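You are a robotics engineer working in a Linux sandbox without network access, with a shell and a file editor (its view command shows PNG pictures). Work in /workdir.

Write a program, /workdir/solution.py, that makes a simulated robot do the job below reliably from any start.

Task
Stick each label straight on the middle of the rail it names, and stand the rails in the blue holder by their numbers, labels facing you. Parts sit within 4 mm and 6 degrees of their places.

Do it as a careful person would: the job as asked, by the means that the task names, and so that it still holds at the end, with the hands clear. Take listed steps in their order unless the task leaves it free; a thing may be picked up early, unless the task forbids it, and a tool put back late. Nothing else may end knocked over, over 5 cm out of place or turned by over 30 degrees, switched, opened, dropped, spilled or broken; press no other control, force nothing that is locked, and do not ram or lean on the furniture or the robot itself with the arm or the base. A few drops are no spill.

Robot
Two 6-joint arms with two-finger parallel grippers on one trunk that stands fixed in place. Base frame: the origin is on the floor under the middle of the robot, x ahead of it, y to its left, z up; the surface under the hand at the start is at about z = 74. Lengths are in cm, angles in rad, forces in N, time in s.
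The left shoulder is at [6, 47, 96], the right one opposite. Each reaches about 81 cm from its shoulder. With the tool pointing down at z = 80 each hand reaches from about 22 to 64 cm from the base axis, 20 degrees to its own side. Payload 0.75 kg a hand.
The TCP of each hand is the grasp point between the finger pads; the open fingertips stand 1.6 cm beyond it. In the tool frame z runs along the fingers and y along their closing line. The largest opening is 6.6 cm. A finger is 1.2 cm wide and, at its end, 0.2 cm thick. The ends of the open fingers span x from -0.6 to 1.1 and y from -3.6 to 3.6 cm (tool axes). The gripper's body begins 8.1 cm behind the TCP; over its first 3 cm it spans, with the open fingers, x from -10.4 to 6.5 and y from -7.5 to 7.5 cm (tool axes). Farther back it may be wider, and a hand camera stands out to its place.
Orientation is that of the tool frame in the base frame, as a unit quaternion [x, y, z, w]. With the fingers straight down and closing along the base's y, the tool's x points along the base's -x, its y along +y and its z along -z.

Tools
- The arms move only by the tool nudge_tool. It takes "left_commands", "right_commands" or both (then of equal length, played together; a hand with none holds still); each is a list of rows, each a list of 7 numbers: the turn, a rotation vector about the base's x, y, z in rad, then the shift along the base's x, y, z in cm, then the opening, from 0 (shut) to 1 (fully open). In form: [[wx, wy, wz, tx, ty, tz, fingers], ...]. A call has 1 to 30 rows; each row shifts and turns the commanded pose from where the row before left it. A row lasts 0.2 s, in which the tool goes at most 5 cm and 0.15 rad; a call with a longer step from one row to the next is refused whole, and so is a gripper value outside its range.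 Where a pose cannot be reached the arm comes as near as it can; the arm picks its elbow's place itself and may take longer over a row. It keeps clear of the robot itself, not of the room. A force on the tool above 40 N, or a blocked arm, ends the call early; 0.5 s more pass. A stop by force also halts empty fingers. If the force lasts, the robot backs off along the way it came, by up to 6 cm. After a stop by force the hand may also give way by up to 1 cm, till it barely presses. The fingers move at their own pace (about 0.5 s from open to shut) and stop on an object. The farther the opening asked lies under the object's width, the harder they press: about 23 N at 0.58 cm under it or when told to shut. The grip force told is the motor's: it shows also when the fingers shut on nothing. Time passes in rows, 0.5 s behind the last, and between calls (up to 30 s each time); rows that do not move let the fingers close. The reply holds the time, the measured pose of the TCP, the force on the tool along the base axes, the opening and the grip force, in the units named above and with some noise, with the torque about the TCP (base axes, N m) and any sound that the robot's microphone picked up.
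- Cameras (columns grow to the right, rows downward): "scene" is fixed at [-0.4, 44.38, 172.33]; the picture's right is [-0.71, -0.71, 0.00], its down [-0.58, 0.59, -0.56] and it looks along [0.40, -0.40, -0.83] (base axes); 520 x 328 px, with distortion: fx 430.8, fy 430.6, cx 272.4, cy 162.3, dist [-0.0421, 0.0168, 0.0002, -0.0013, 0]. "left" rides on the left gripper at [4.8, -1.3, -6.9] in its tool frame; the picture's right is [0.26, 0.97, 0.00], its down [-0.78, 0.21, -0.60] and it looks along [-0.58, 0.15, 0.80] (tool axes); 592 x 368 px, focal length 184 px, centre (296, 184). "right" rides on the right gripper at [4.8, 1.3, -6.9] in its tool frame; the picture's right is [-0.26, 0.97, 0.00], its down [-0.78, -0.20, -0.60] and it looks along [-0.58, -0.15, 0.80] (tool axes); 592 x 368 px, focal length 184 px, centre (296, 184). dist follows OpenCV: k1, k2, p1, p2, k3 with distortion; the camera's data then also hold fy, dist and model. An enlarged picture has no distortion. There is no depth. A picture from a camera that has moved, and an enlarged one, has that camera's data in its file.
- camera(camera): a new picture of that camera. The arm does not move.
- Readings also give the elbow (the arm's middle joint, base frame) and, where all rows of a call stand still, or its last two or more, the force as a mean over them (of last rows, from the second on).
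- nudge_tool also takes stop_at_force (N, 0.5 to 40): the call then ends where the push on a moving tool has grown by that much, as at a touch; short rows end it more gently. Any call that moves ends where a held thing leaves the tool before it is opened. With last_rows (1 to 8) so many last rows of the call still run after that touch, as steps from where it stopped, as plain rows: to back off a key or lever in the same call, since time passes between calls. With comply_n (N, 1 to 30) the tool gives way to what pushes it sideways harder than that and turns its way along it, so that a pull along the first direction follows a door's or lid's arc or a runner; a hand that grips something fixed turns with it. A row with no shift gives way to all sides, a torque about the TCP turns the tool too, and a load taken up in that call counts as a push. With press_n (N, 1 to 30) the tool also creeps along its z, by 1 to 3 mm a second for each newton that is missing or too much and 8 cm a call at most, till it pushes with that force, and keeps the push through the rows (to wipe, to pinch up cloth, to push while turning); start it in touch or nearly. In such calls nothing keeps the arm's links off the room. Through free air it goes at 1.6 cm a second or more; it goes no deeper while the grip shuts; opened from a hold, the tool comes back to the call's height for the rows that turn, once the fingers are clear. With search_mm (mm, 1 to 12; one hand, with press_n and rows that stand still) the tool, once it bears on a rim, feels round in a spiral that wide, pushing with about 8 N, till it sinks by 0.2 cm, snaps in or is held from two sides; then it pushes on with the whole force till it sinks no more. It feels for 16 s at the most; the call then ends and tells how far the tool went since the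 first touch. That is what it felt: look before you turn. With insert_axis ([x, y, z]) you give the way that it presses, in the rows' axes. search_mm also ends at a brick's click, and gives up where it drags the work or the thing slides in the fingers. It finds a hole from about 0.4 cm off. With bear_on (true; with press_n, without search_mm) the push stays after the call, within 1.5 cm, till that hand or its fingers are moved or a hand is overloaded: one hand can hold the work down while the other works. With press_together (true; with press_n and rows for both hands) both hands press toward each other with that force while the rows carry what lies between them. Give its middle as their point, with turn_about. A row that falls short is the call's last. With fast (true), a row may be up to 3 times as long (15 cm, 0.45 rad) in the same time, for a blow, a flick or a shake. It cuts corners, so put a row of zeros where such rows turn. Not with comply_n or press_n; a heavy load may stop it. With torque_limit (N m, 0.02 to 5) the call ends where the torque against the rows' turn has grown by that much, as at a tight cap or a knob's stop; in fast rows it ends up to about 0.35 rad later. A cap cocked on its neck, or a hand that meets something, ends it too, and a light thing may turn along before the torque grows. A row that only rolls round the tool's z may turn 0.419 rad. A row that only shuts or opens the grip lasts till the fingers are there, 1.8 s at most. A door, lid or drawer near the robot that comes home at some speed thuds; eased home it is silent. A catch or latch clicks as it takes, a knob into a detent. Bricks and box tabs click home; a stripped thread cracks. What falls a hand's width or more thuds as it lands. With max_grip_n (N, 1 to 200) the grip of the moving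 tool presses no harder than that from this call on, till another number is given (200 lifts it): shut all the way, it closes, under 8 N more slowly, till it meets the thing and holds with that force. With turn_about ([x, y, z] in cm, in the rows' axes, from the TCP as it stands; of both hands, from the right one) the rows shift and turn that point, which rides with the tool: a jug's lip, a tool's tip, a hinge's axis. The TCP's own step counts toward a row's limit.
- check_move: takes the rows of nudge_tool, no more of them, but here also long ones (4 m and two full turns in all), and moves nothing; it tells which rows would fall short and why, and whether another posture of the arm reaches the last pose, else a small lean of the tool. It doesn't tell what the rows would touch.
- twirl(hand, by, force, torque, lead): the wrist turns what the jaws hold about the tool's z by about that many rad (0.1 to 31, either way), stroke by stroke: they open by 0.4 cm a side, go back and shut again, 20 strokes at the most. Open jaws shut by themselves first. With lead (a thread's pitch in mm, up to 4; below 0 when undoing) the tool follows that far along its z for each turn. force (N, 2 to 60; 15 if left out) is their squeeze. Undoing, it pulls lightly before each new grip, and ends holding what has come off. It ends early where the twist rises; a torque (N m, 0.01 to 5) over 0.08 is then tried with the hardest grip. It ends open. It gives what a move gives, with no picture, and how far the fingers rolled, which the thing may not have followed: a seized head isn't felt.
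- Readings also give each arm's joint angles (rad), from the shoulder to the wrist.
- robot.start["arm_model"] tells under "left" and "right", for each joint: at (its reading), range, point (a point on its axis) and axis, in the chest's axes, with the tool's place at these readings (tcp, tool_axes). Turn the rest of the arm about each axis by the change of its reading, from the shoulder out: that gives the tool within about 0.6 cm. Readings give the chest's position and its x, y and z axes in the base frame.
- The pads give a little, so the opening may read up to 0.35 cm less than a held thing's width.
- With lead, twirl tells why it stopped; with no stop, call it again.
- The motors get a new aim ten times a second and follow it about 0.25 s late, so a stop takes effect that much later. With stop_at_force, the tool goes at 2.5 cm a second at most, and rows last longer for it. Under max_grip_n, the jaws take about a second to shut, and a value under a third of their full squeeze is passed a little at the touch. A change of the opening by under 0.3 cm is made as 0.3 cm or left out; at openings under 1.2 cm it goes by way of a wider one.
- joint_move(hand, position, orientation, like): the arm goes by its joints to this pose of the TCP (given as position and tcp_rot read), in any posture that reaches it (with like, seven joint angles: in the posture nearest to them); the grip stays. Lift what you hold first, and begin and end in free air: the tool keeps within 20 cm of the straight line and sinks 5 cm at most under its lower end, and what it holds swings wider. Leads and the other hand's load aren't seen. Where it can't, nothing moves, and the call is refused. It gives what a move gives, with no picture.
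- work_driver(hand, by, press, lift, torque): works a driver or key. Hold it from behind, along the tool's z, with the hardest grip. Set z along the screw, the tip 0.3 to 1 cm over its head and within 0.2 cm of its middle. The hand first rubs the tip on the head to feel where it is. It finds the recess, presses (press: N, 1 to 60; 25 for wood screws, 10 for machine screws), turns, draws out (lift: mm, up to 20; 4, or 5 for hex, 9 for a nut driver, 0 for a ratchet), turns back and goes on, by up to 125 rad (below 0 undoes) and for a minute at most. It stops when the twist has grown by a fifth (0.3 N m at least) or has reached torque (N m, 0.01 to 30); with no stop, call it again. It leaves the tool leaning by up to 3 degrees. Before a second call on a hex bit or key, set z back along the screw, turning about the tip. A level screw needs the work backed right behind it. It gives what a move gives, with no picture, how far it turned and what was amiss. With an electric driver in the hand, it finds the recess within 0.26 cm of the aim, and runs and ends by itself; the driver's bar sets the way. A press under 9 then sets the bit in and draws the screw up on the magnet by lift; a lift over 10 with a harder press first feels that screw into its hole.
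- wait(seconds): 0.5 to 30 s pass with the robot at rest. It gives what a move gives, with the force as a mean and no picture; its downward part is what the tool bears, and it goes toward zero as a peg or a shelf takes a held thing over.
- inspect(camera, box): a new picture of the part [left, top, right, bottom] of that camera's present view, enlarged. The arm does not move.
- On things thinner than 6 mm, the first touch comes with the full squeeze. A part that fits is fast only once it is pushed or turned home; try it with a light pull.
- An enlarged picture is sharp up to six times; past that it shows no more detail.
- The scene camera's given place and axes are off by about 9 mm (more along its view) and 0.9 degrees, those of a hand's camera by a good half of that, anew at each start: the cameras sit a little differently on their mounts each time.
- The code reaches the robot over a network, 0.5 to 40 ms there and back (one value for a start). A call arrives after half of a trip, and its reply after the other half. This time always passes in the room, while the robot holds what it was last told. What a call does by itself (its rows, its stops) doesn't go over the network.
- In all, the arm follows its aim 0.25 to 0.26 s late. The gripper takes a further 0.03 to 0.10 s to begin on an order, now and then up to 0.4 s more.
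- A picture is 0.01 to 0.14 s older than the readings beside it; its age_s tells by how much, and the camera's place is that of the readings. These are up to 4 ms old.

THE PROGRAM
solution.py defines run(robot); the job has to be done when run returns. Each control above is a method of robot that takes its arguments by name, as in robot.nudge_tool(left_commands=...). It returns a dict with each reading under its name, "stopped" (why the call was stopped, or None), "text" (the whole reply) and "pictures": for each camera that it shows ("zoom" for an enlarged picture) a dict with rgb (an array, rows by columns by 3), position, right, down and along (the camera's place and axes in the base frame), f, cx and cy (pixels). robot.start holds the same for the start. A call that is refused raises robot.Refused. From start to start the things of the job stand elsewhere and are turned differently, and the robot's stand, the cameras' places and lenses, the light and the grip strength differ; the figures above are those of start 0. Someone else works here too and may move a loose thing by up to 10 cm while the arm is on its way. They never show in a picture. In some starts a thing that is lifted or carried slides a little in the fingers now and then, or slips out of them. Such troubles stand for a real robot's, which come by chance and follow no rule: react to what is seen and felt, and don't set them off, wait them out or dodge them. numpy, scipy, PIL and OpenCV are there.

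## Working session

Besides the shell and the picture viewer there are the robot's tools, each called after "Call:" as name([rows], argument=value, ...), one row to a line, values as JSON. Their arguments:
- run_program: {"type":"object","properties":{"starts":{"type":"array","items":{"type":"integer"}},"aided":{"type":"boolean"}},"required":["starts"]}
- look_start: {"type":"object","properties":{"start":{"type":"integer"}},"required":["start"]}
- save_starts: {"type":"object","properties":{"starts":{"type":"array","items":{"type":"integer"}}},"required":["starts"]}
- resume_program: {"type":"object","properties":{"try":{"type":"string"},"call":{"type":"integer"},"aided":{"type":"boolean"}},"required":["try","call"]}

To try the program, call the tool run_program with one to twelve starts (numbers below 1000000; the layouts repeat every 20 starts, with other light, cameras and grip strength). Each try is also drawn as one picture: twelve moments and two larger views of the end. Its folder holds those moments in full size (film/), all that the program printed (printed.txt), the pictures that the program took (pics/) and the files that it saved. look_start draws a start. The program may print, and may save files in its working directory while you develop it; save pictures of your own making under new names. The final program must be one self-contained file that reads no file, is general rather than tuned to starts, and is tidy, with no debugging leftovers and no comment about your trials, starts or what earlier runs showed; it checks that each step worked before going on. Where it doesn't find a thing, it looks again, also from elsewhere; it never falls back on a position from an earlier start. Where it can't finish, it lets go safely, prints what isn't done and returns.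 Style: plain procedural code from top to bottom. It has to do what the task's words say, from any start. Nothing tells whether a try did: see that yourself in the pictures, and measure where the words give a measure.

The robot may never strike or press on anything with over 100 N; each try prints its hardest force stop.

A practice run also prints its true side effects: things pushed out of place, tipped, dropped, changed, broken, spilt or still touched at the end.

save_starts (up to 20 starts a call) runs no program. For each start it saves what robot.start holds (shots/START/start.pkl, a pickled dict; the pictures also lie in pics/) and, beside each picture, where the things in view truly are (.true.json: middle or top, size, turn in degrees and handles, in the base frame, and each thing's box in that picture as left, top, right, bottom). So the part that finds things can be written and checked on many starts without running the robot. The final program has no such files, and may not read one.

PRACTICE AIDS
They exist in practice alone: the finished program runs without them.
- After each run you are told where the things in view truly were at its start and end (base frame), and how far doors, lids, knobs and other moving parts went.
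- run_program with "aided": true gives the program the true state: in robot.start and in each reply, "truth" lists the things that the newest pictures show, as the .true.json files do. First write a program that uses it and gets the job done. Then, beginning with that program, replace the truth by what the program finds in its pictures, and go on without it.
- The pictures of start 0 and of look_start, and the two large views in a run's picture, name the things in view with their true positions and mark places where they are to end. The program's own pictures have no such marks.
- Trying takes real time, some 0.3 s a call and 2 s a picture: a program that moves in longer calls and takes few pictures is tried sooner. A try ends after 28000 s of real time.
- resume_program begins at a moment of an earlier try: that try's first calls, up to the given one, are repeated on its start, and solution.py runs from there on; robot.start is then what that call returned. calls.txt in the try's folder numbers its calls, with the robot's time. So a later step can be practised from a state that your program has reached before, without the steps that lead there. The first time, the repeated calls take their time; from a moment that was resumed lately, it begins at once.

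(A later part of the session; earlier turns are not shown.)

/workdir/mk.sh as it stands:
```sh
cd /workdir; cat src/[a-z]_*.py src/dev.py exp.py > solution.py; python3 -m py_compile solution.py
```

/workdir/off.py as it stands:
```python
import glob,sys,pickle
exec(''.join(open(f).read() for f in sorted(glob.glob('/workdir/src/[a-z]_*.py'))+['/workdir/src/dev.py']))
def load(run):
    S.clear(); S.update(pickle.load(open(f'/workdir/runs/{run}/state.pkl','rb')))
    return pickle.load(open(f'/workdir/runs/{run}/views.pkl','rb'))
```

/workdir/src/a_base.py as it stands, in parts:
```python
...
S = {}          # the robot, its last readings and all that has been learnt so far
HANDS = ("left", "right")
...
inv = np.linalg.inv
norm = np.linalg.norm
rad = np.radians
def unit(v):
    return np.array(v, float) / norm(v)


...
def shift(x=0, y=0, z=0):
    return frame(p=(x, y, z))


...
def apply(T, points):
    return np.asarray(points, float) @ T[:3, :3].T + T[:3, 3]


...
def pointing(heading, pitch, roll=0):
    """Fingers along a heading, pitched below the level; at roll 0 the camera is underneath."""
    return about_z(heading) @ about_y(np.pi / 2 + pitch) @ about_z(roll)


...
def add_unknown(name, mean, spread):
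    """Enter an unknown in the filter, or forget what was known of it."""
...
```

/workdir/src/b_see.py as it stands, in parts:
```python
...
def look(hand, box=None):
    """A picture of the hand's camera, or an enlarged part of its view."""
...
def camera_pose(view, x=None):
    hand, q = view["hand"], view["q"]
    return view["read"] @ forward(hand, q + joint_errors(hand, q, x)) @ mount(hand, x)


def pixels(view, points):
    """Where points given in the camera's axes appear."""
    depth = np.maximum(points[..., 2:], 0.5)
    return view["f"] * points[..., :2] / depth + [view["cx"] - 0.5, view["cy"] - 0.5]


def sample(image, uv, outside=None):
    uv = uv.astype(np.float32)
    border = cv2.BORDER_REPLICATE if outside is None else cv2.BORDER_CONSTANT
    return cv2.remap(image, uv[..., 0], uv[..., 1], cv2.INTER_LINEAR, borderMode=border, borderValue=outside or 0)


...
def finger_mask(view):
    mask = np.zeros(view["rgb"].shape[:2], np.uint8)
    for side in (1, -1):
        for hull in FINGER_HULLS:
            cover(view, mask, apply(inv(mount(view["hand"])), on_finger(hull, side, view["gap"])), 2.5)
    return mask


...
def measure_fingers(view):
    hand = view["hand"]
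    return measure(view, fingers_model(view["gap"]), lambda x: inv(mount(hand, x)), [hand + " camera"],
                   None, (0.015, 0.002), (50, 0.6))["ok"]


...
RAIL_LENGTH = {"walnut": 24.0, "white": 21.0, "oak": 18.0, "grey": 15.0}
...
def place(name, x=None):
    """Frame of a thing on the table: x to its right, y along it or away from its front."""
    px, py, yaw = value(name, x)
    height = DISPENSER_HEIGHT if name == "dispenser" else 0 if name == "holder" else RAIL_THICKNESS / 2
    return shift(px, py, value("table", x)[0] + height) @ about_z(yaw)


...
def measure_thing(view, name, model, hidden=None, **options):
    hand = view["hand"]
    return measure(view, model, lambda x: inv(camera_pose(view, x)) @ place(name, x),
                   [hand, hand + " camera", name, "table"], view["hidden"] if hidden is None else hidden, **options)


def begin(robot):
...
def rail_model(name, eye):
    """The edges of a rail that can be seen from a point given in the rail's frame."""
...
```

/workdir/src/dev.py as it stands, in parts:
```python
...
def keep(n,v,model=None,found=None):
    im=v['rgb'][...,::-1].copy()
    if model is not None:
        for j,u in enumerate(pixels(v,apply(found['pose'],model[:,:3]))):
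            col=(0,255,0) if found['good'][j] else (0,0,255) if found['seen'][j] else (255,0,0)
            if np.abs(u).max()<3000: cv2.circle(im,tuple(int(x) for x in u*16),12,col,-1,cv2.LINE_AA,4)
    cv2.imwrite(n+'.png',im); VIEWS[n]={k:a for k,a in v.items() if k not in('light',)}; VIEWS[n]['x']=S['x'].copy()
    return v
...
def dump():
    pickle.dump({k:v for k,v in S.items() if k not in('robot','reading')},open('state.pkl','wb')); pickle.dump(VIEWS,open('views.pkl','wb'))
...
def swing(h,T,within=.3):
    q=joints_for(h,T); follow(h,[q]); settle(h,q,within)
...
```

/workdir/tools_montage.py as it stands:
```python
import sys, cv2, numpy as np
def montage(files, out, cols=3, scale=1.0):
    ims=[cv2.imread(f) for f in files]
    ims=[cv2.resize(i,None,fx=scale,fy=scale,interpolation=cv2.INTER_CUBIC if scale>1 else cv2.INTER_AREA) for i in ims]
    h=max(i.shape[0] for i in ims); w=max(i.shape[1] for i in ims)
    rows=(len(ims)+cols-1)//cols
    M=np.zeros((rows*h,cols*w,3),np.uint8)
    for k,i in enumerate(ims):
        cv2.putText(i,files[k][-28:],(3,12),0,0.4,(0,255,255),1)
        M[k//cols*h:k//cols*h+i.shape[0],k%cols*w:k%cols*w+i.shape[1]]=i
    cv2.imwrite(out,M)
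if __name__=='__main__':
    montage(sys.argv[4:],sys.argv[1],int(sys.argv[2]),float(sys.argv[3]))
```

View /workdir/v/m2.png

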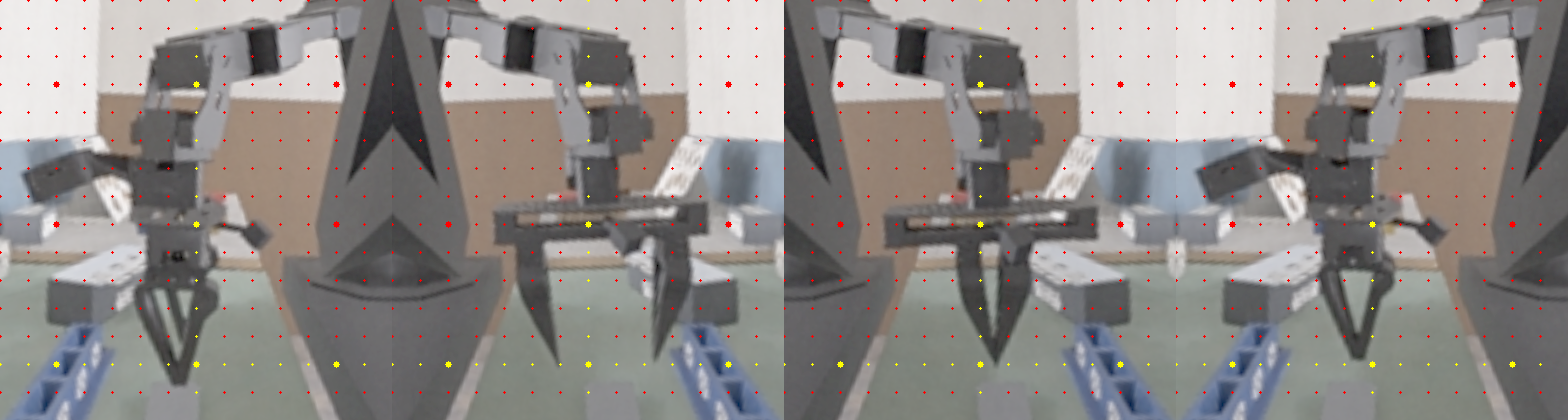

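View /workdir/v/m1.png

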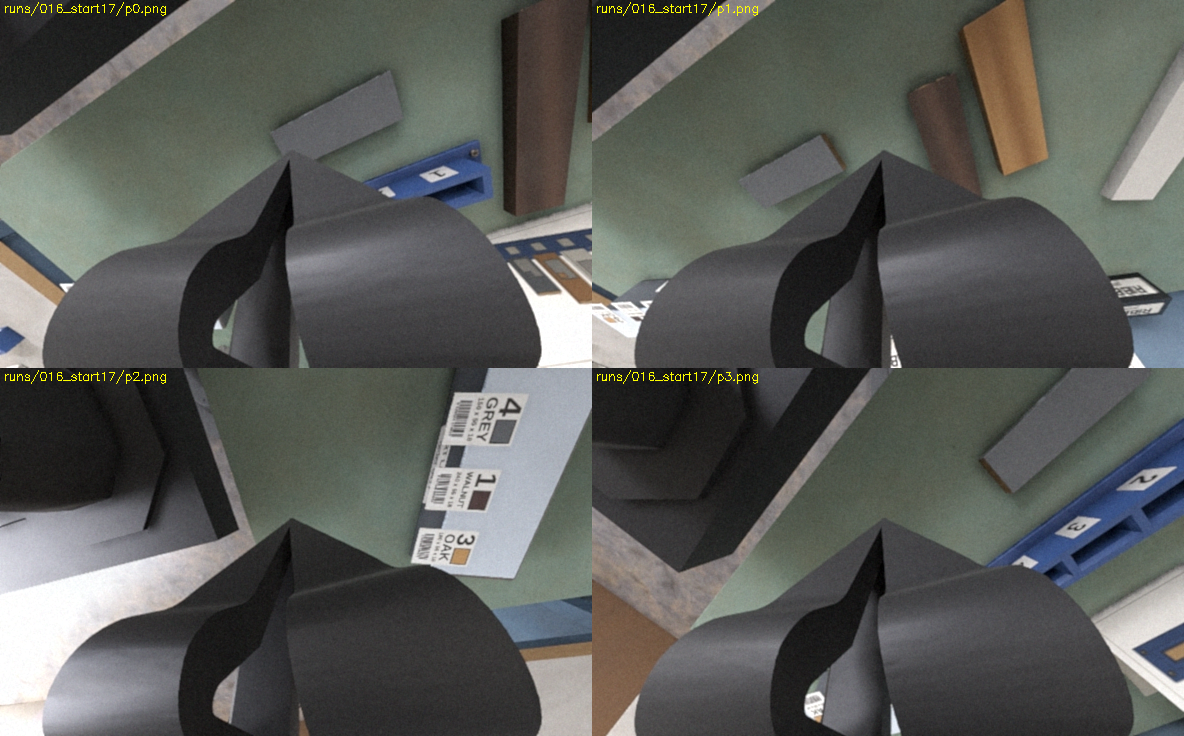

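```bash
cd /workdir; cat > an11.py <<'EOF'
from off import *
V=load('016_start17')
def ray(n,u,v):
    w=V[n]; C=camera_pose(w); return C[:3,3],C[:3,:3]@unit([(u-w['cx'])/w['f'],(v-w['cy'])/w['f'],1])
def tri(*rs):
    A=sum(np.eye(3)-np.outer(d,d) for o,d in rs); b=sum((np.eye(3)-np.outer(d,d))@o for o,d in rs); p=np.linalg.solve(A,b)
    return p,[round(norm(np.cross(p-o,d)),2) for o,d in rs]
print('top corner',tri(ray('p2',213,170),ray('p3',91,203)))
print('bottom corner',tri(ray('p2',238,162),ray('p3',140,186)))
print('base plate corner',tri(ray('p2',146,161),ray('p3',110,130)),tri(ray('p2',164,88),ray('p3',155,50)))
def plane(n,u,v,z):
    o,d=ray(n,u,v); return o+d*(z-o[2])/d[2]
print('table edge',plane('p0',0,163,74),plane('p0',208,0,74),plane('p1',0,137,74),plane('p1',168,0,74))
for z in(79,80,81): print(z,plane('p0',10,135,z),plane('p0',180,0,z),plane('p1',0,110,z),plane('p1',135,0,z))
EOF
python3 an11.py; python3 - <<'EOF'
import pickle
s=pickle.load(open('/workdir/shots/0/start.pkl','rb')); print(s.keys()); print(s['arm_model'].keys()); print({k:v for k,v in s['pictures']['scene'].items() if k!='rgb'})
EOF
python3 tools_montage.py v/m1.png 4 0.8 $(for s in $(seq 0 19); do ls shots/$s/pics/*scene.png; done)
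```

```text
top corner (array([ 17.983, -59.635,  83.767]), [np.float64(0.29), np.float64(0.29)])
bottom corner (array([ 17.938, -59.969,  77.587]), [np.float64(0.08), np.float64(0.08)])
base plate corner (array([  9.91 , -56.431,  79.798]), [np.float64(2.53), np.float64(2.53)]) (array([  7.165, -46.426,  72.358]), [np.float64(0.38), np.float64(0.38)])
table edge [ 17.914 -72.741  74.   ] [ 16.614 -29.314  74.   ] [ 17.751 -46.061  74.   ] [ 17.327 -12.838  74.   ]
79 [ 18.911 -57.906  79.   ] [ 18.419 -30.406  79.   ] [ 18.72  -34.084  79.   ] [ 18.851 -13.425  79.   ]
80 [ 19.531 -56.196  80.   ] [ 19.063 -30.055  80.   ] [ 19.337 -32.523  80.   ] [ 19.462 -12.908  80.   ]
81 [ 20.15  -54.485  81.   ] [ 19.706 -29.704  81.   ] [ 19.955 -30.961  81.   ] [ 20.073 -12.392  81.   ]
dict_keys(['stopped', 'text', 'time', 'left_position', 'left_tcp_rot', 'left_ft_force', 'left_torque', 'left_finger_gap', 'left_grip_force', 'left_joint angles', 'left_elbow', 'right_position', 'right_tcp_rot', 'right_ft_force', 'right_torque', 'right_finger_gap', 'right_grip_force', 'right_joint angles', 'right_elbow', 'chest position', 'chest axes', 'pictures', 'arm_model'])
dict_keys(['left', 'right'])
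{'position': array([ -0.4 ,  44.38, 172.33]), 'right': array([-0.7083, -0.706 ,  0.    ]), 'down': array([-0.5847,  0.5866, -0.5605]), 'along': array([ 0.3957, -0.397 , -0.8282]), 'f': 430.8, 'cx': 272.4, 'cy': 162.3, 'fy': 430.6, 'dist': array([-0.0421,  0.0168,  0.0002, -0.0013,  0.    ]), 'model': 'radial', 'age_s': 0.096}
```

View /workdir/v/m1.png

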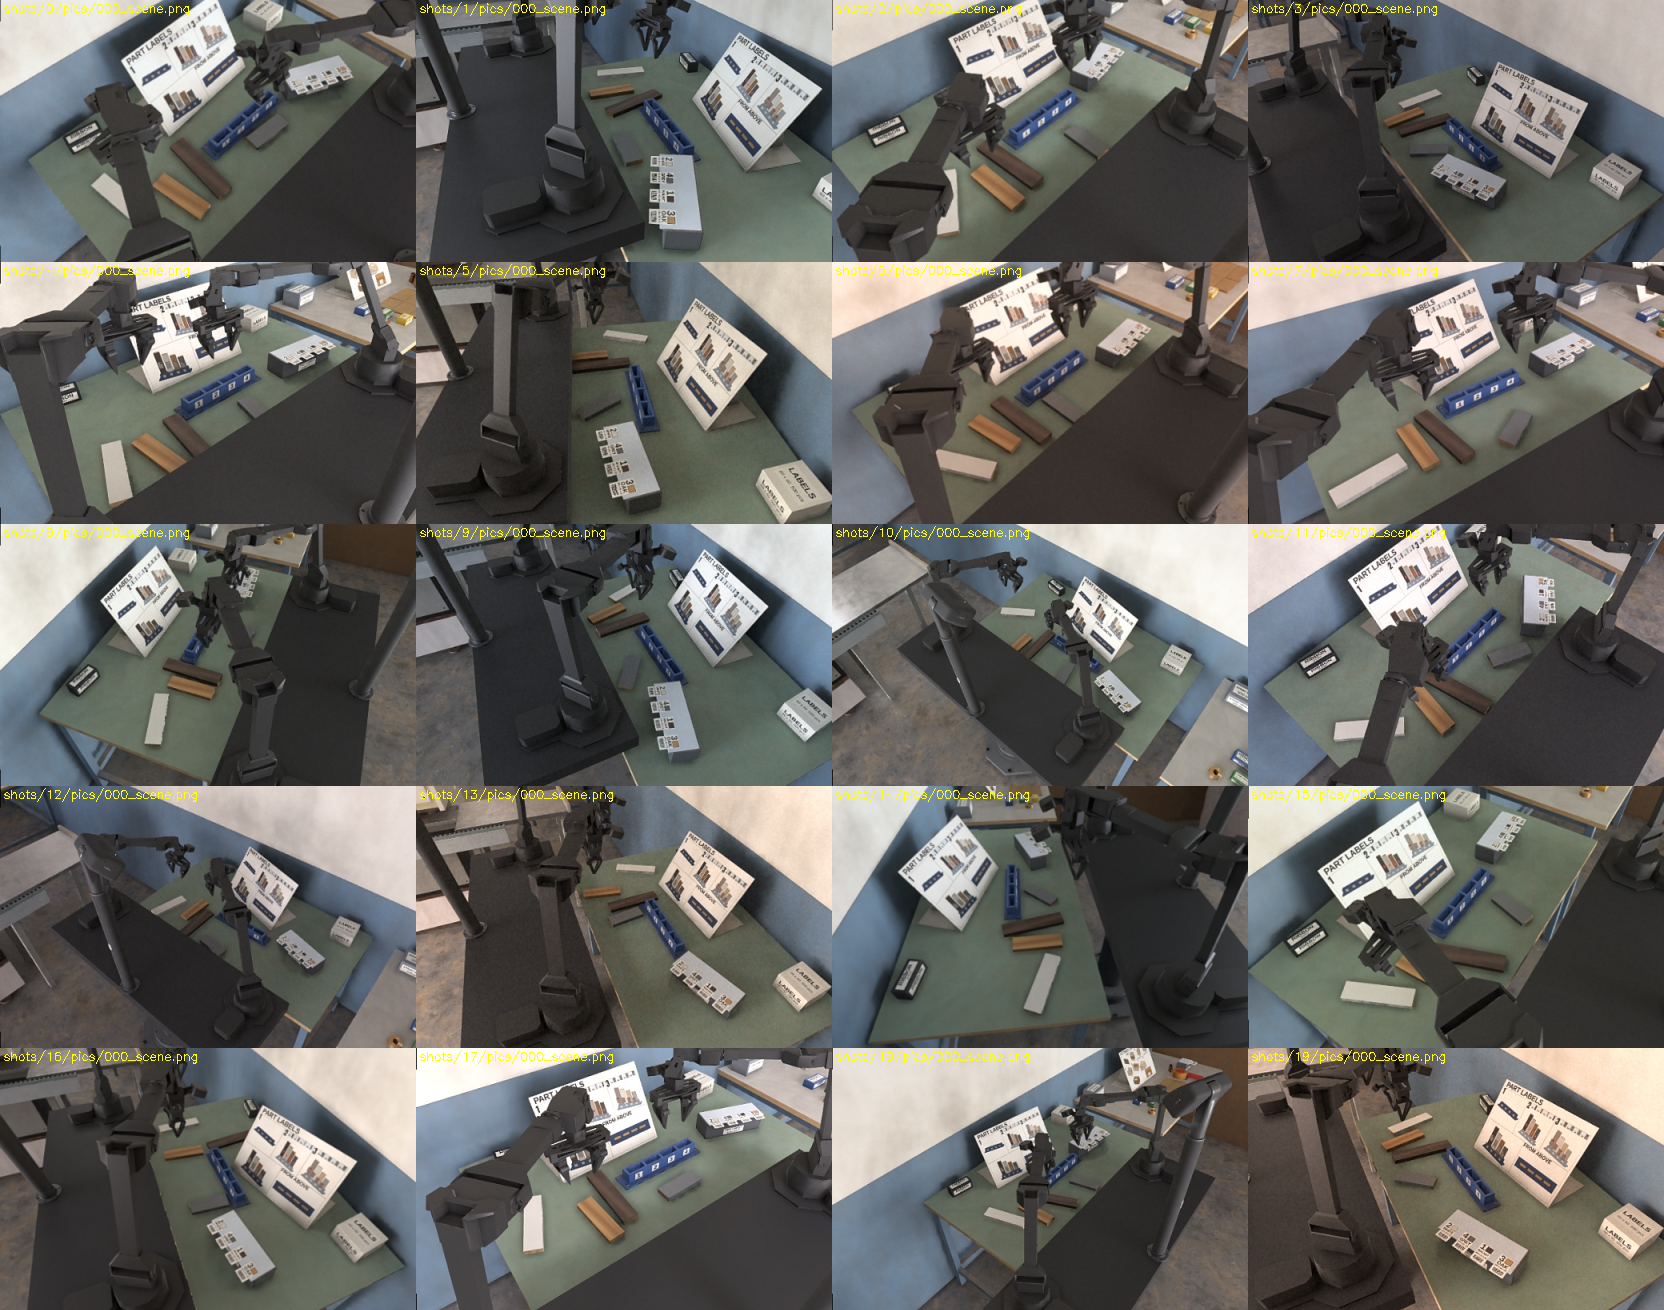

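```bash
cd /workdir; cat > exp.py <<'EOF'
LOOKOUTS=[((32,15,106),20,100,0),((35,12,104),50,80,90),((38,35,104),20,90,-90),((32,47,106),0,100,0)]
def run(robot):
    begin(robot); TR={}
    try:
        for h,s in(('left',1),('right',-1)): swing(h,shift(32,47*s,106)@pointing(0,rad(100)),1)
        for h,s in(('left',1),('right',-1)):
            for k,(p,hd,pt,ro) in enumerate(LOOKOUTS):
                swing(h,shift(p[0],p[1]*s,p[2])@pointing(-s*rad(hd),rad(pt),-s*rad(ro)),1)
                if k<2: keep(f'{h}z{k}',look(h,[148,92,444,276]))
                keep(f'{h}{k}',look(h))
                for t in robot.wait(seconds=.5).get('truth',[]): TR[t['name']]=t
        S['TR']=TR
    finally: dump()
EOF
bash mk.sh
```

```text
(no output)
```

Call:
run_program(starts=[20,21,22,23,24,25,26,27,28,29], aided=true)

```text
start 20: the program ran to its end; ended at 38 s after 30 calls; force stops 0; side effects: none; picture: runs/017_start20/film.png
truly, at the start (base frame, cm): walnut rail middle [40.4, 14.3, 74.9], turned -94.0 degrees; walnut rail label middle [30.7, -40.0, 81.6], turned -115.0 degrees; white rail middle [49.1, 38.4, 74.9], turned -83.0 degrees; white rail label middle [35.8, -29.1, 81.6], turned -115.0 degrees; oak rail middle [37.3, 25.0, 74.9], turned -81.0 degrees; oak rail label middle [28.2, -45.5, 81.6], turned -115.0 degrees; grey rail middle [33.8, -11.0, 74.9], turned -5.0 degrees; grey rail label middle [33.2, -34.6, 81.6], turned -115.0 degrees; labelling leaflet middle [67.5, -6.7, 87.3], turned -85.0 degrees; part label dispenser middle [35.8, -39.0, 77.7], turned -115.0 degrees; ribbon box middle [75.0, 34.0, 76.5], turned -100.0 degrees
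truly, at the end (base frame, cm): walnut rail middle [40.4, 14.3, 74.9], turned -94.0 degrees; walnut rail label middle [30.7, -40.0, 81.6], turned -115.0 degrees; white rail middle [49.1, 38.4, 74.9], turned -83.0 degrees; white rail label middle [35.8, -29.1, 81.6], turned -115.0 degrees; oak rail middle [37.3, 25.0, 74.9], turned -81.0 degrees; oak rail label middle [28.2, -45.5, 81.6], turned -115.0 degrees; grey rail middle [33.8, -11.0, 74.9], turned -5.0 degrees; grey rail label middle [33.2, -34.6, 81.6], turned -115.0 degrees; part label dispenser middle [35.8, -39.0, 77.7], turned -115.0 degrees

start 21: the program ran to its end; ended at 38 s after 30 calls; force stops 0; side effects: none; picture: runs/017_start21/film.png
truly, at the start (base frame, cm): walnut rail middle [38.5, -2.7, 74.9], turned -75.0 degrees; walnut rail label middle [25.1, -53.8, 81.6], turned -116.0 degrees; white rail middle [42.3, 23.5, 74.9], turned 79.0 degrees; white rail label middle [30.2, -43.0, 81.6], turned -116.0 degrees; oak rail middle [32.8, 8.7, 74.9], turned -95.0 degrees; oak rail label middle [22.5, -59.2, 81.6], turned -116.0 degrees; grey rail middle [26.2, -26.7, 74.9], turned -3.0 degrees; grey rail label middle [27.6, -48.4, 81.6], turned -116.0 degrees; labelling leaflet middle [67.6, -30.3, 87.3], turned -98.0 degrees; part label dispenser middle [30.1, -52.9, 77.7], turned -116.0 degrees
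truly, at the end (base frame, cm): walnut rail middle [38.5, -2.7, 74.9], turned -75.0 degrees; walnut rail label middle [25.1, -53.8, 81.6], turned -116.0 degrees; white rail middle [42.3, 23.5, 74.9], turned 79.0 degrees; white rail label middle [30.2, -43.0, 81.6], turned -116.0 degrees; oak rail middle [32.8, 8.7, 74.9], turned -95.0 degrees; oak rail label middle [22.5, -59.2, 81.6], turned -116.0 degrees; grey rail middle [26.2, -26.7, 74.9], turned -3.0 degrees; grey rail label middle [27.6, -48.4, 81.6], turned -116.0 degrees; part label dispenser middle [30.1, -52.9, 77.7], turned -116.0 degrees

start 22: the program ran to its end; ended at 38 s after 30 calls; force stops 0; side effects: none; picture: runs/017_start22/film.png
truly, at the start (base frame, cm): walnut rail middle [41.0, -0.6, 74.9], turned 93.0 degrees; walnut rail label middle [46.7, -60.6, 81.6], turned -82.0 degrees; white rail middle [43.7, 20.8, 74.9], turned -125.0 degrees; white rail label middle [45.0, -48.8, 81.6], turned -82.0 degrees; oak rail middle [36.8, 8.1, 74.9], turned -89.0 degrees; oak rail label middle [47.5, -66.6, 81.6], turned -82.0 degrees; grey rail middle [29.0, -24.1, 74.9], turned -93.0 degrees; grey rail label middle [45.8, -54.7, 81.6], turned -82.0 degrees; labelling leaflet middle [71.9, -30.6, 87.3], turned -88.0 degrees
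truly, at the end (base frame, cm): walnut rail middle [41.0, -0.6, 74.9], turned 93.0 degrees; walnut rail label middle [46.7, -60.6, 81.6], turned -82.0 degrees; white rail middle [43.7, 20.8, 74.9], turned -125.0 degrees; white rail label middle [45.0, -48.8, 81.6], turned -82.0 degrees; oak rail middle [36.8, 8.1, 74.9], turned -89.0 degrees; oak rail label middle [47.5, -66.6, 81.6], turned -82.0 degrees; grey rail middle [29.0, -24.1, 74.9], turned -93.0 degrees; grey rail label middle [45.8, -54.7, 81.6], turned -82.0 degrees; part label dispenser middle [50.3, -57.1, 77.7], turned -82.0 degrees

start 23: the program ran to its end; ended at 39 s after 30 calls; force stops 0; side effects: none; picture: runs/017_start23/film.png
truly, at the start (base frame, cm): walnut rail middle [43.4, -1.5, 74.9], turned -97.0 degrees; walnut rail label middle [35.7, -46.2, 81.6], turned -67.0 degrees; white rail middle [51.2, 17.5, 74.9], turned -88.0 degrees; white rail label middle [31.1, -35.1, 81.6], turned -67.0 degrees; oak rail middle [38.1, 8.6, 74.9], turned -89.0 degrees; oak rail label middle [38.0, -51.8, 81.6], turned -67.0 degrees; grey rail middle [36.5, -17.1, 74.9], turned 59.0 degrees; grey rail label middle [33.4, -40.7, 81.6], turned -67.0 degrees; part label dispenser middle [38.3, -41.9, 77.7], turned -67.0 degrees
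truly, at the end (base frame, cm): walnut rail middle [43.4, -1.5, 74.9], turned -97.0 degrees; walnut rail label middle [35.7, -46.2, 81.6], turned -67.0 degrees; white rail middle [51.2, 17.5, 74.9], turned -88.0 degrees; white rail label middle [31.1, -35.1, 81.6], turned -67.0 degrees; oak rail middle [38.1, 8.6, 74.9], turned -89.0 degrees; oak rail label middle [38.0, -51.8, 81.6], turned -67.0 degrees; grey rail middle [36.5, -17.1, 74.9], turned 59.0 degrees; grey rail label middle [33.4, -40.7, 81.6], turned -67.0 degrees; part label dispenser middle [38.3, -41.9, 77.7], turned -67.0 degrees

start 24: the program ran to its end; ended at 38 s after 30 calls; force stops 0; side effects: none; picture: runs/017_start24/film.png
truly, at the start (base frame, cm): walnut rail middle [30.3, 8.8, 74.9], turned -97.0 degrees; walnut rail label middle [30.9, -50.4, 81.6], turned -96.0 degrees; white rail middle [34.3, 30.4, 74.9], turned -111.0 degrees; white rail label middle [32.2, -38.5, 81.6], turned -96.0 degrees; oak rail middle [31.5, 18.7, 74.9], turned -83.0 degrees; oak rail label middle [30.2, -56.4, 81.6], turned -96.0 degrees; grey rail middle [25.9, -14.2, 74.9], turned -102.0 degrees; grey rail label middle [31.5, -44.4, 81.6], turned -96.0 degrees
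truly, at the end (base frame, cm): walnut rail middle [30.3, 8.8, 74.9], turned -97.0 degrees; walnut rail label middle [30.9, -50.4, 81.6], turned -96.0 degrees; white rail middle [34.3, 30.4, 74.9], turned -111.0 degrees; white rail label middle [32.2, -38.5, 81.6], turned -96.0 degrees; oak rail middle [31.5, 18.7, 74.9], turned -83.0 degrees; oak rail label middle [30.2, -56.4, 81.6], turned -96.0 degrees; grey rail middle [25.9, -14.2, 74.9], turned -102.0 degrees; grey rail label middle [31.5, -44.4, 81.6], turned -96.0 degrees; part label dispenser middle [35.3, -47.9, 77.7], turned -96.0 degrees

start 25: the program ran to its end; ended at 38 s after 30 calls; force stops 0; side effects: none; picture: runs/017_start25/film.png
truly, at the start (base frame, cm): walnut rail middle [29.4, 9.4, 74.9], turned -88.0 degrees; walnut rail label middle [29.8, -47.3, 81.6], turned -83.0 degrees; white rail middle [42.6, 31.5, 74.9], turned -116.0 degrees; white rail label middle [28.5, -35.3, 81.6], turned -83.0 degrees; oak rail middle [23.7, 17.0, 74.9], turned -91.0 degrees; oak rail label middle [30.5, -53.2, 81.6], turned -83.0 degrees; grey rail middle [26.9, -15.8, 74.9], turned -60.0 degrees; grey rail label middle [29.1, -41.3, 81.6], turned -83.0 degrees; labelling leaflet middle [65.6, -10.5, 87.3], turned -80.0 degrees
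truly, at the end (base frame, cm): walnut rail middle [29.4, 9.4, 74.9], turned -88.0 degrees; walnut rail label middle [29.8, -47.3, 81.6], turned -83.0 degrees; white rail middle [42.6, 31.5, 74.9], turned -116.0 degrees; white rail label middle [28.5, -35.3, 81.6], turned -83.0 degrees; oak rail middle [23.7, 17.0, 74.9], turned -91.0 degrees; oak rail label middle [30.5, -53.2, 81.6], turned -83.0 degrees; grey rail middle [26.9, -15.8, 74.9], turned -60.0 degrees; grey rail label middle [29.1, -41.3, 81.6], turned -83.0 degrees; part label dispenser middle [33.6, -43.8, 77.7], turned -83.0 degrees

start 26: the program ran to its end; ended at 39 s after 30 calls; force stops 0; side effects: none; picture: runs/017_start26/film.png
truly, at the start (base frame, cm): walnut rail middle [36.2, 4.8, 74.9], turned -90.0 degrees; walnut rail label middle [29.6, -52.8, 81.6], turned -85.0 degrees; white rail middle [36.4, 28.5, 74.9], turned -61.0 degrees; white rail label middle [28.5, -40.8, 81.6], turned -85.0 degrees; oak rail middle [37.9, 14.4, 74.9], turned -82.0 degrees; oak rail label middle [30.2, -58.8, 81.6], turned -85.0 degrees; grey rail middle [29.2, -8.7, 74.9], turned -91.0 degrees; grey rail label middle [29.1, -46.8, 81.6], turned -85.0 degrees; labelling leaflet middle [64.7, -21.1, 87.3], turned -89.0 degrees
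truly, at the end (base frame, cm): walnut rail middle [36.2, 4.8, 74.9], turned -90.0 degrees; walnut rail label middle [29.6, -52.8, 81.6], turned -85.0 degrees; white rail middle [36.4, 28.5, 74.9], turned -61.0 degrees; white rail label middle [28.5, -40.8, 81.6], turned -85.0 degrees; oak rail middle [37.9, 14.4, 74.9], turned -82.0 degrees; oak rail label middle [30.2, -58.8, 81.6], turned -85.0 degrees; grey rail middle [29.2, -8.7, 74.9], turned -91.0 degrees; grey rail label middle [29.1, -46.8, 81.6], turned -85.0 degrees; part label dispenser middle [33.5, -49.4, 77.7], turned -85.0 degrees

start 27: the program ran to its end; ended at 38 s after 30 calls; force stops 0; side effects: none; picture: runs/017_start27/film.png
truly, at the start (base frame, cm): walnut rail middle [42.7, -1.4, 74.9], turned -82.0 degrees; walnut rail label middle [47.3, -62.8, 81.6], turned -87.0 degrees; white rail middle [39.6, 23.9, 74.9], turned 5.0 degrees; white rail label middle [46.7, -50.8, 81.6], turned -87.0 degrees; oak rail middle [43.0, 7.5, 74.9], turned -90.0 degrees; oak rail label middle [47.6, -68.8, 81.6], turned -87.0 degrees; grey rail middle [32.5, -22.0, 74.9], turned 27.0 degrees; grey rail label middle [47.0, -56.8, 81.6], turned -87.0 degrees; labelling leaflet middle [76.0, -23.7, 87.3], turned -75.0 degrees
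truly, at the end (base frame, cm): walnut rail middle [42.7, -1.4, 74.9], turned -82.0 degrees; walnut rail label middle [47.3, -62.8, 81.6], turned -87.0 degrees; white rail middle [39.6, 23.9, 74.9], turned 5.0 degrees; white rail label middle [46.7, -50.8, 81.6], turned -87.0 degrees; oak rail middle [43.0, 7.5, 74.9], turned -90.0 degrees; oak rail label middle [47.6, -68.8, 81.6], turned -87.0 degrees; grey rail middle [32.5, -22.0, 74.9], turned 27.0 degrees; grey rail label middle [47.0, -56.8, 81.6], turned -87.0 degrees; part label dispenser middle [51.3, -59.6, 77.7], turned -87.0 degrees

start 28: the program ran to its end; ended at 39 s after 30 calls; force stops 0; side effects: none; picture: runs/017_start28/film.png
truly, at the start (base frame, cm): walnut rail middle [42.6, 8.3, 74.9], turned -90.0 degrees; walnut rail label middle [37.1, -51.6, 81.6], turned -83.0 degrees; white rail middle [45.6, 32.9, 74.9], turned 18.0 degrees; white rail label middle [35.7, -39.7, 81.6], turned -83.0 degrees; oak rail middle [39.8, 15.8, 74.9], turned -88.0 degrees; oak rail label middle [37.8, -57.6, 81.6], turned -83.0 degrees; grey rail middle [29.9, -17.4, 74.9], turned 168.0 degrees; grey rail label middle [36.4, -45.7, 81.6], turned -83.0 degrees; labelling leaflet middle [73.3, -12.9, 87.3], turned -92.0 degrees
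truly, at the end (base frame, cm): walnut rail middle [42.6, 8.3, 74.9], turned -90.0 degrees; walnut rail label middle [37.1, -51.6, 81.6], turned -83.0 degrees; white rail middle [45.6, 32.9, 74.9], turned 18.0 degrees; white rail label middle [35.7, -39.7, 81.6], turned -83.0 degrees; oak rail middle [39.8, 15.8, 74.9], turned -88.0 degrees; oak rail label middle [37.8, -57.6, 81.6], turned -83.0 degrees; grey rail middle [29.9, -17.4, 74.9], turned 168.0 degrees; grey rail label middle [36.4, -45.7, 81.6], turned -83.0 degrees; part label dispenser middle [40.9, -48.2, 77.7], turned -83.0 degrees

start 29: the program ran to its end; ended at 38 s after 30 calls; force stops 0; side effects: none; picture: runs/017_start29/film.png
truly, at the start (base frame, cm): walnut rail middle [35.6, -5.7, 74.9], turned -87.0 degrees; walnut rail label middle [26.9, -59.0, 81.6], turned -107.0 degrees; white rail middle [47.4, 16.5, 74.9], turned 110.0 degrees; white rail label middle [30.4, -47.5, 81.6], turned -107.0 degrees; oak rail middle [31.7, 4.2, 74.9], turned -79.0 degrees; oak rail label middle [25.1, -64.7, 81.6], turned -107.0 degrees; grey rail middle [27.6, -31.6, 74.9], turned -37.0 degrees; grey rail label middle [28.6, -53.3, 81.6], turned -107.0 degrees; labelling leaflet middle [69.0, -22.5, 87.3], turned -94.0 degrees; part label dispenser middle [31.7, -57.3, 77.7], turned -107.0 degrees
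truly, at the end (base frame, cm): walnut rail middle [35.6, -5.7, 74.9], turned -87.0 degrees; walnut rail label middle [26.9, -59.0, 81.6], turned -107.0 degrees; white rail middle [47.4, 16.5, 74.9], turned 110.0 degrees; white rail label middle [30.4, -47.5, 81.6], turned -107.0 degrees; oak rail middle [31.7, 4.2, 74.9], turned -79.0 degrees; oak rail label middle [25.1, -64.7, 81.6], turned -107.0 degrees; grey rail middle [27.6, -31.6, 74.9], turned -37.0 degrees; grey rail label middle [28.6, -53.3, 81.6], turned -107.0 degrees; part label dispenser middle [31.7, -57.3, 77.7], turned -107.0 degrees
```

```bash
cd /workdir; python3 tools_montage.py v/m1.png 4 0.7 $(for s in 20 25; do for h in left right; do for k in 0 1 2 3; do echo runs/017_start$s/$h$k.png; done; done; done)
```

```text
(no output)
```

View /workdir/v/m1.png

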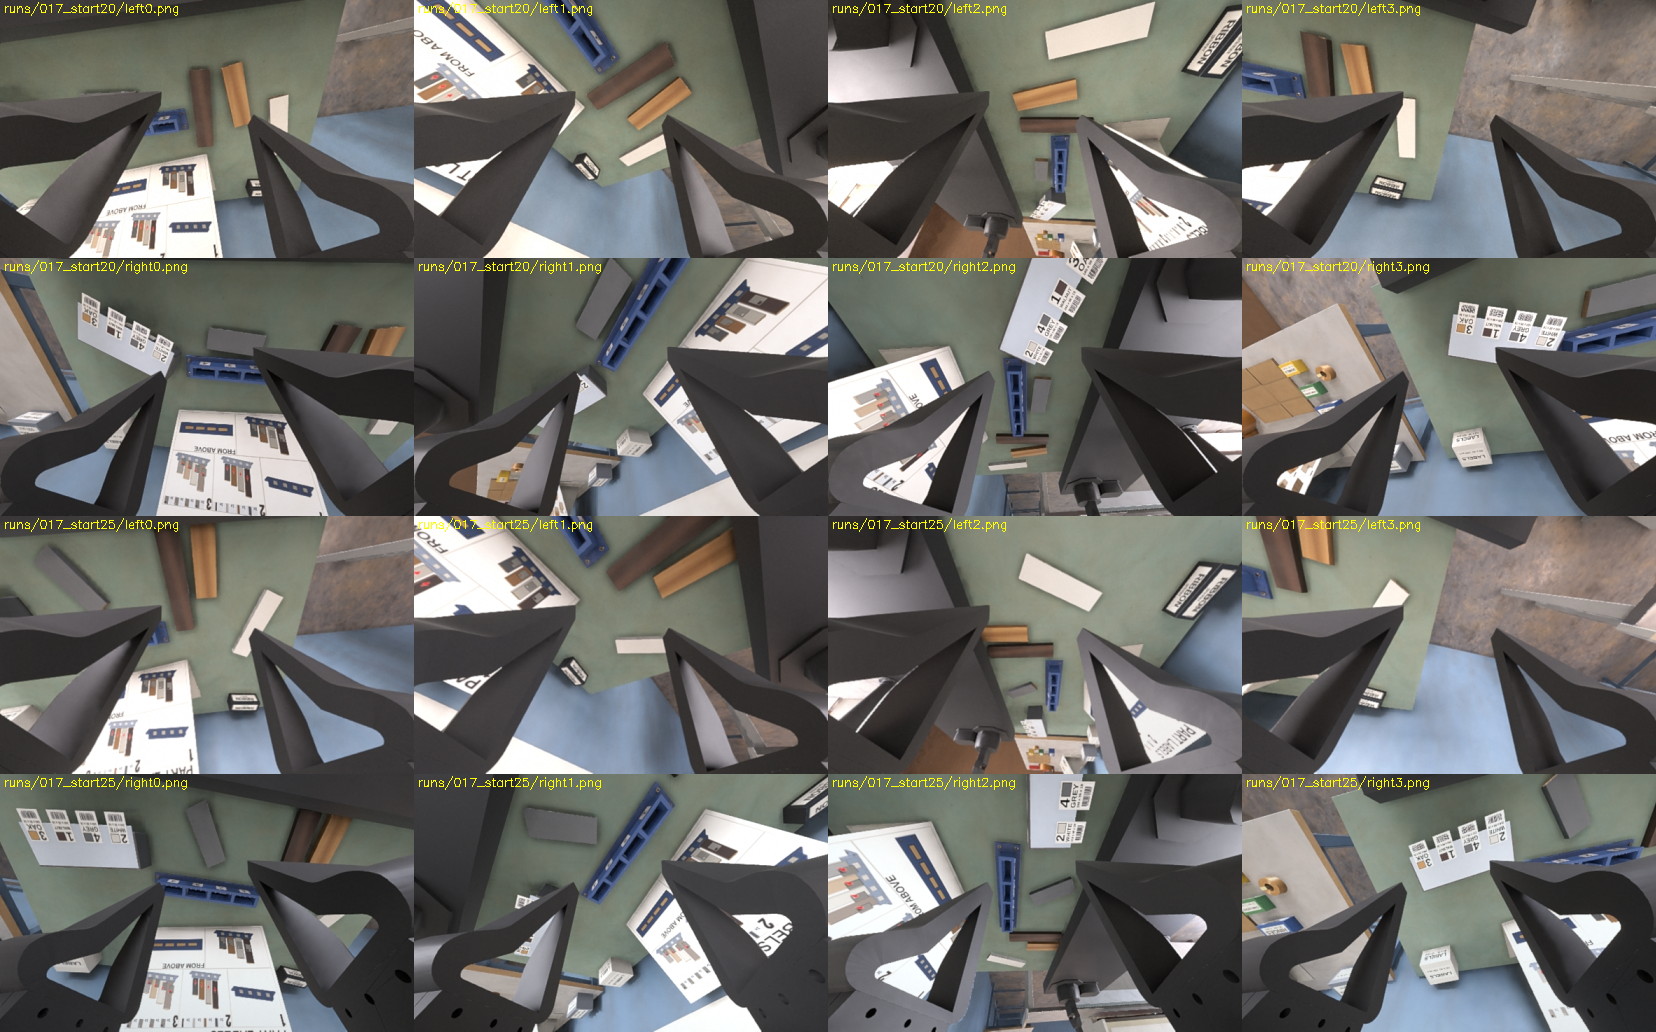

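```bash
cd /workdir; sed -i 's/^LOOKOUTS=.*/LOOKOUTS=[((32,15,106),20,92,0),((36,10,104),0,92,-90),((38,33,104),0,88,-90),((40,25,104),15,75,0),((32,47,106),0,92,0)]/' exp.py; bash mk.sh
cat > an12.py <<'EOF'
from off import *
import sys
for run in sorted(glob.glob('runs/01[78]_start*')):
    V=load(run[5:]); TR=S['TR']
    for n in RAIL_LENGTH:
        t=TR[n+' rail']; add_unknown(n,[*t['centre'][:2],rad(t['yaw'])],[.1,.1,.01])
    for h in HANDS:
        cols={}
        for k,v in V.items():
            if not k.startswith(h): continue
            v['light']=cv2.GaussianBlur(v['rgb'].astype(np.float32),(0,0),.7)+12
            if 'z' in k[-2:]: measure_fingers(v); continue
            v['hidden']=finger_mask(v)
            for n in RAIL_LENGTH:
                M=rail_model(n,apply(inv(place(n)),camera_pose(v)[:3,3])); f=measure_thing(v,n,M,least=(80,.7))
                if f['ok']:
                    P=np.array([[(x,y,.9) for x in(-1.5,0,1.5)] for y in np.linspace(-.4,.4,9)*RAIL_LENGTH[n]]); uv=pixels(v,apply(f['pose'],P))
                    ok=sample(v['hidden'],uv,1)==0
                    c=np.median(sample(v['rgb'],uv)[ok],0)
                    L=np.log(v['light']-8); g=(L[...,1]-(L[...,0]+L[...,2])/2); m=(v['hidden']==0)&(g>.8*np.percentile(g,85))
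                    tb=np.median(v['rgb'][m],0)
                    cols.setdefault(n,[]).append(np.log(c+4)-np.log(tb+4)); cols.setdefault('tb',[]).append(tb)
        def ch(d): return np.array([d.mean(),d[0]-d[2],d[1]-(d[0]+d[2])/2]).round(2)
        if cols: tb=np.median(cols['tb'],0); print(run[-2:],h[0],tb,ch(np.log(tb+4))[1:],*[(n[:3]+str(ch(np.median(cols[n],0)))) for n in RAIL_LENGTH if n in cols])
EOF
```

```text
(no output)
```

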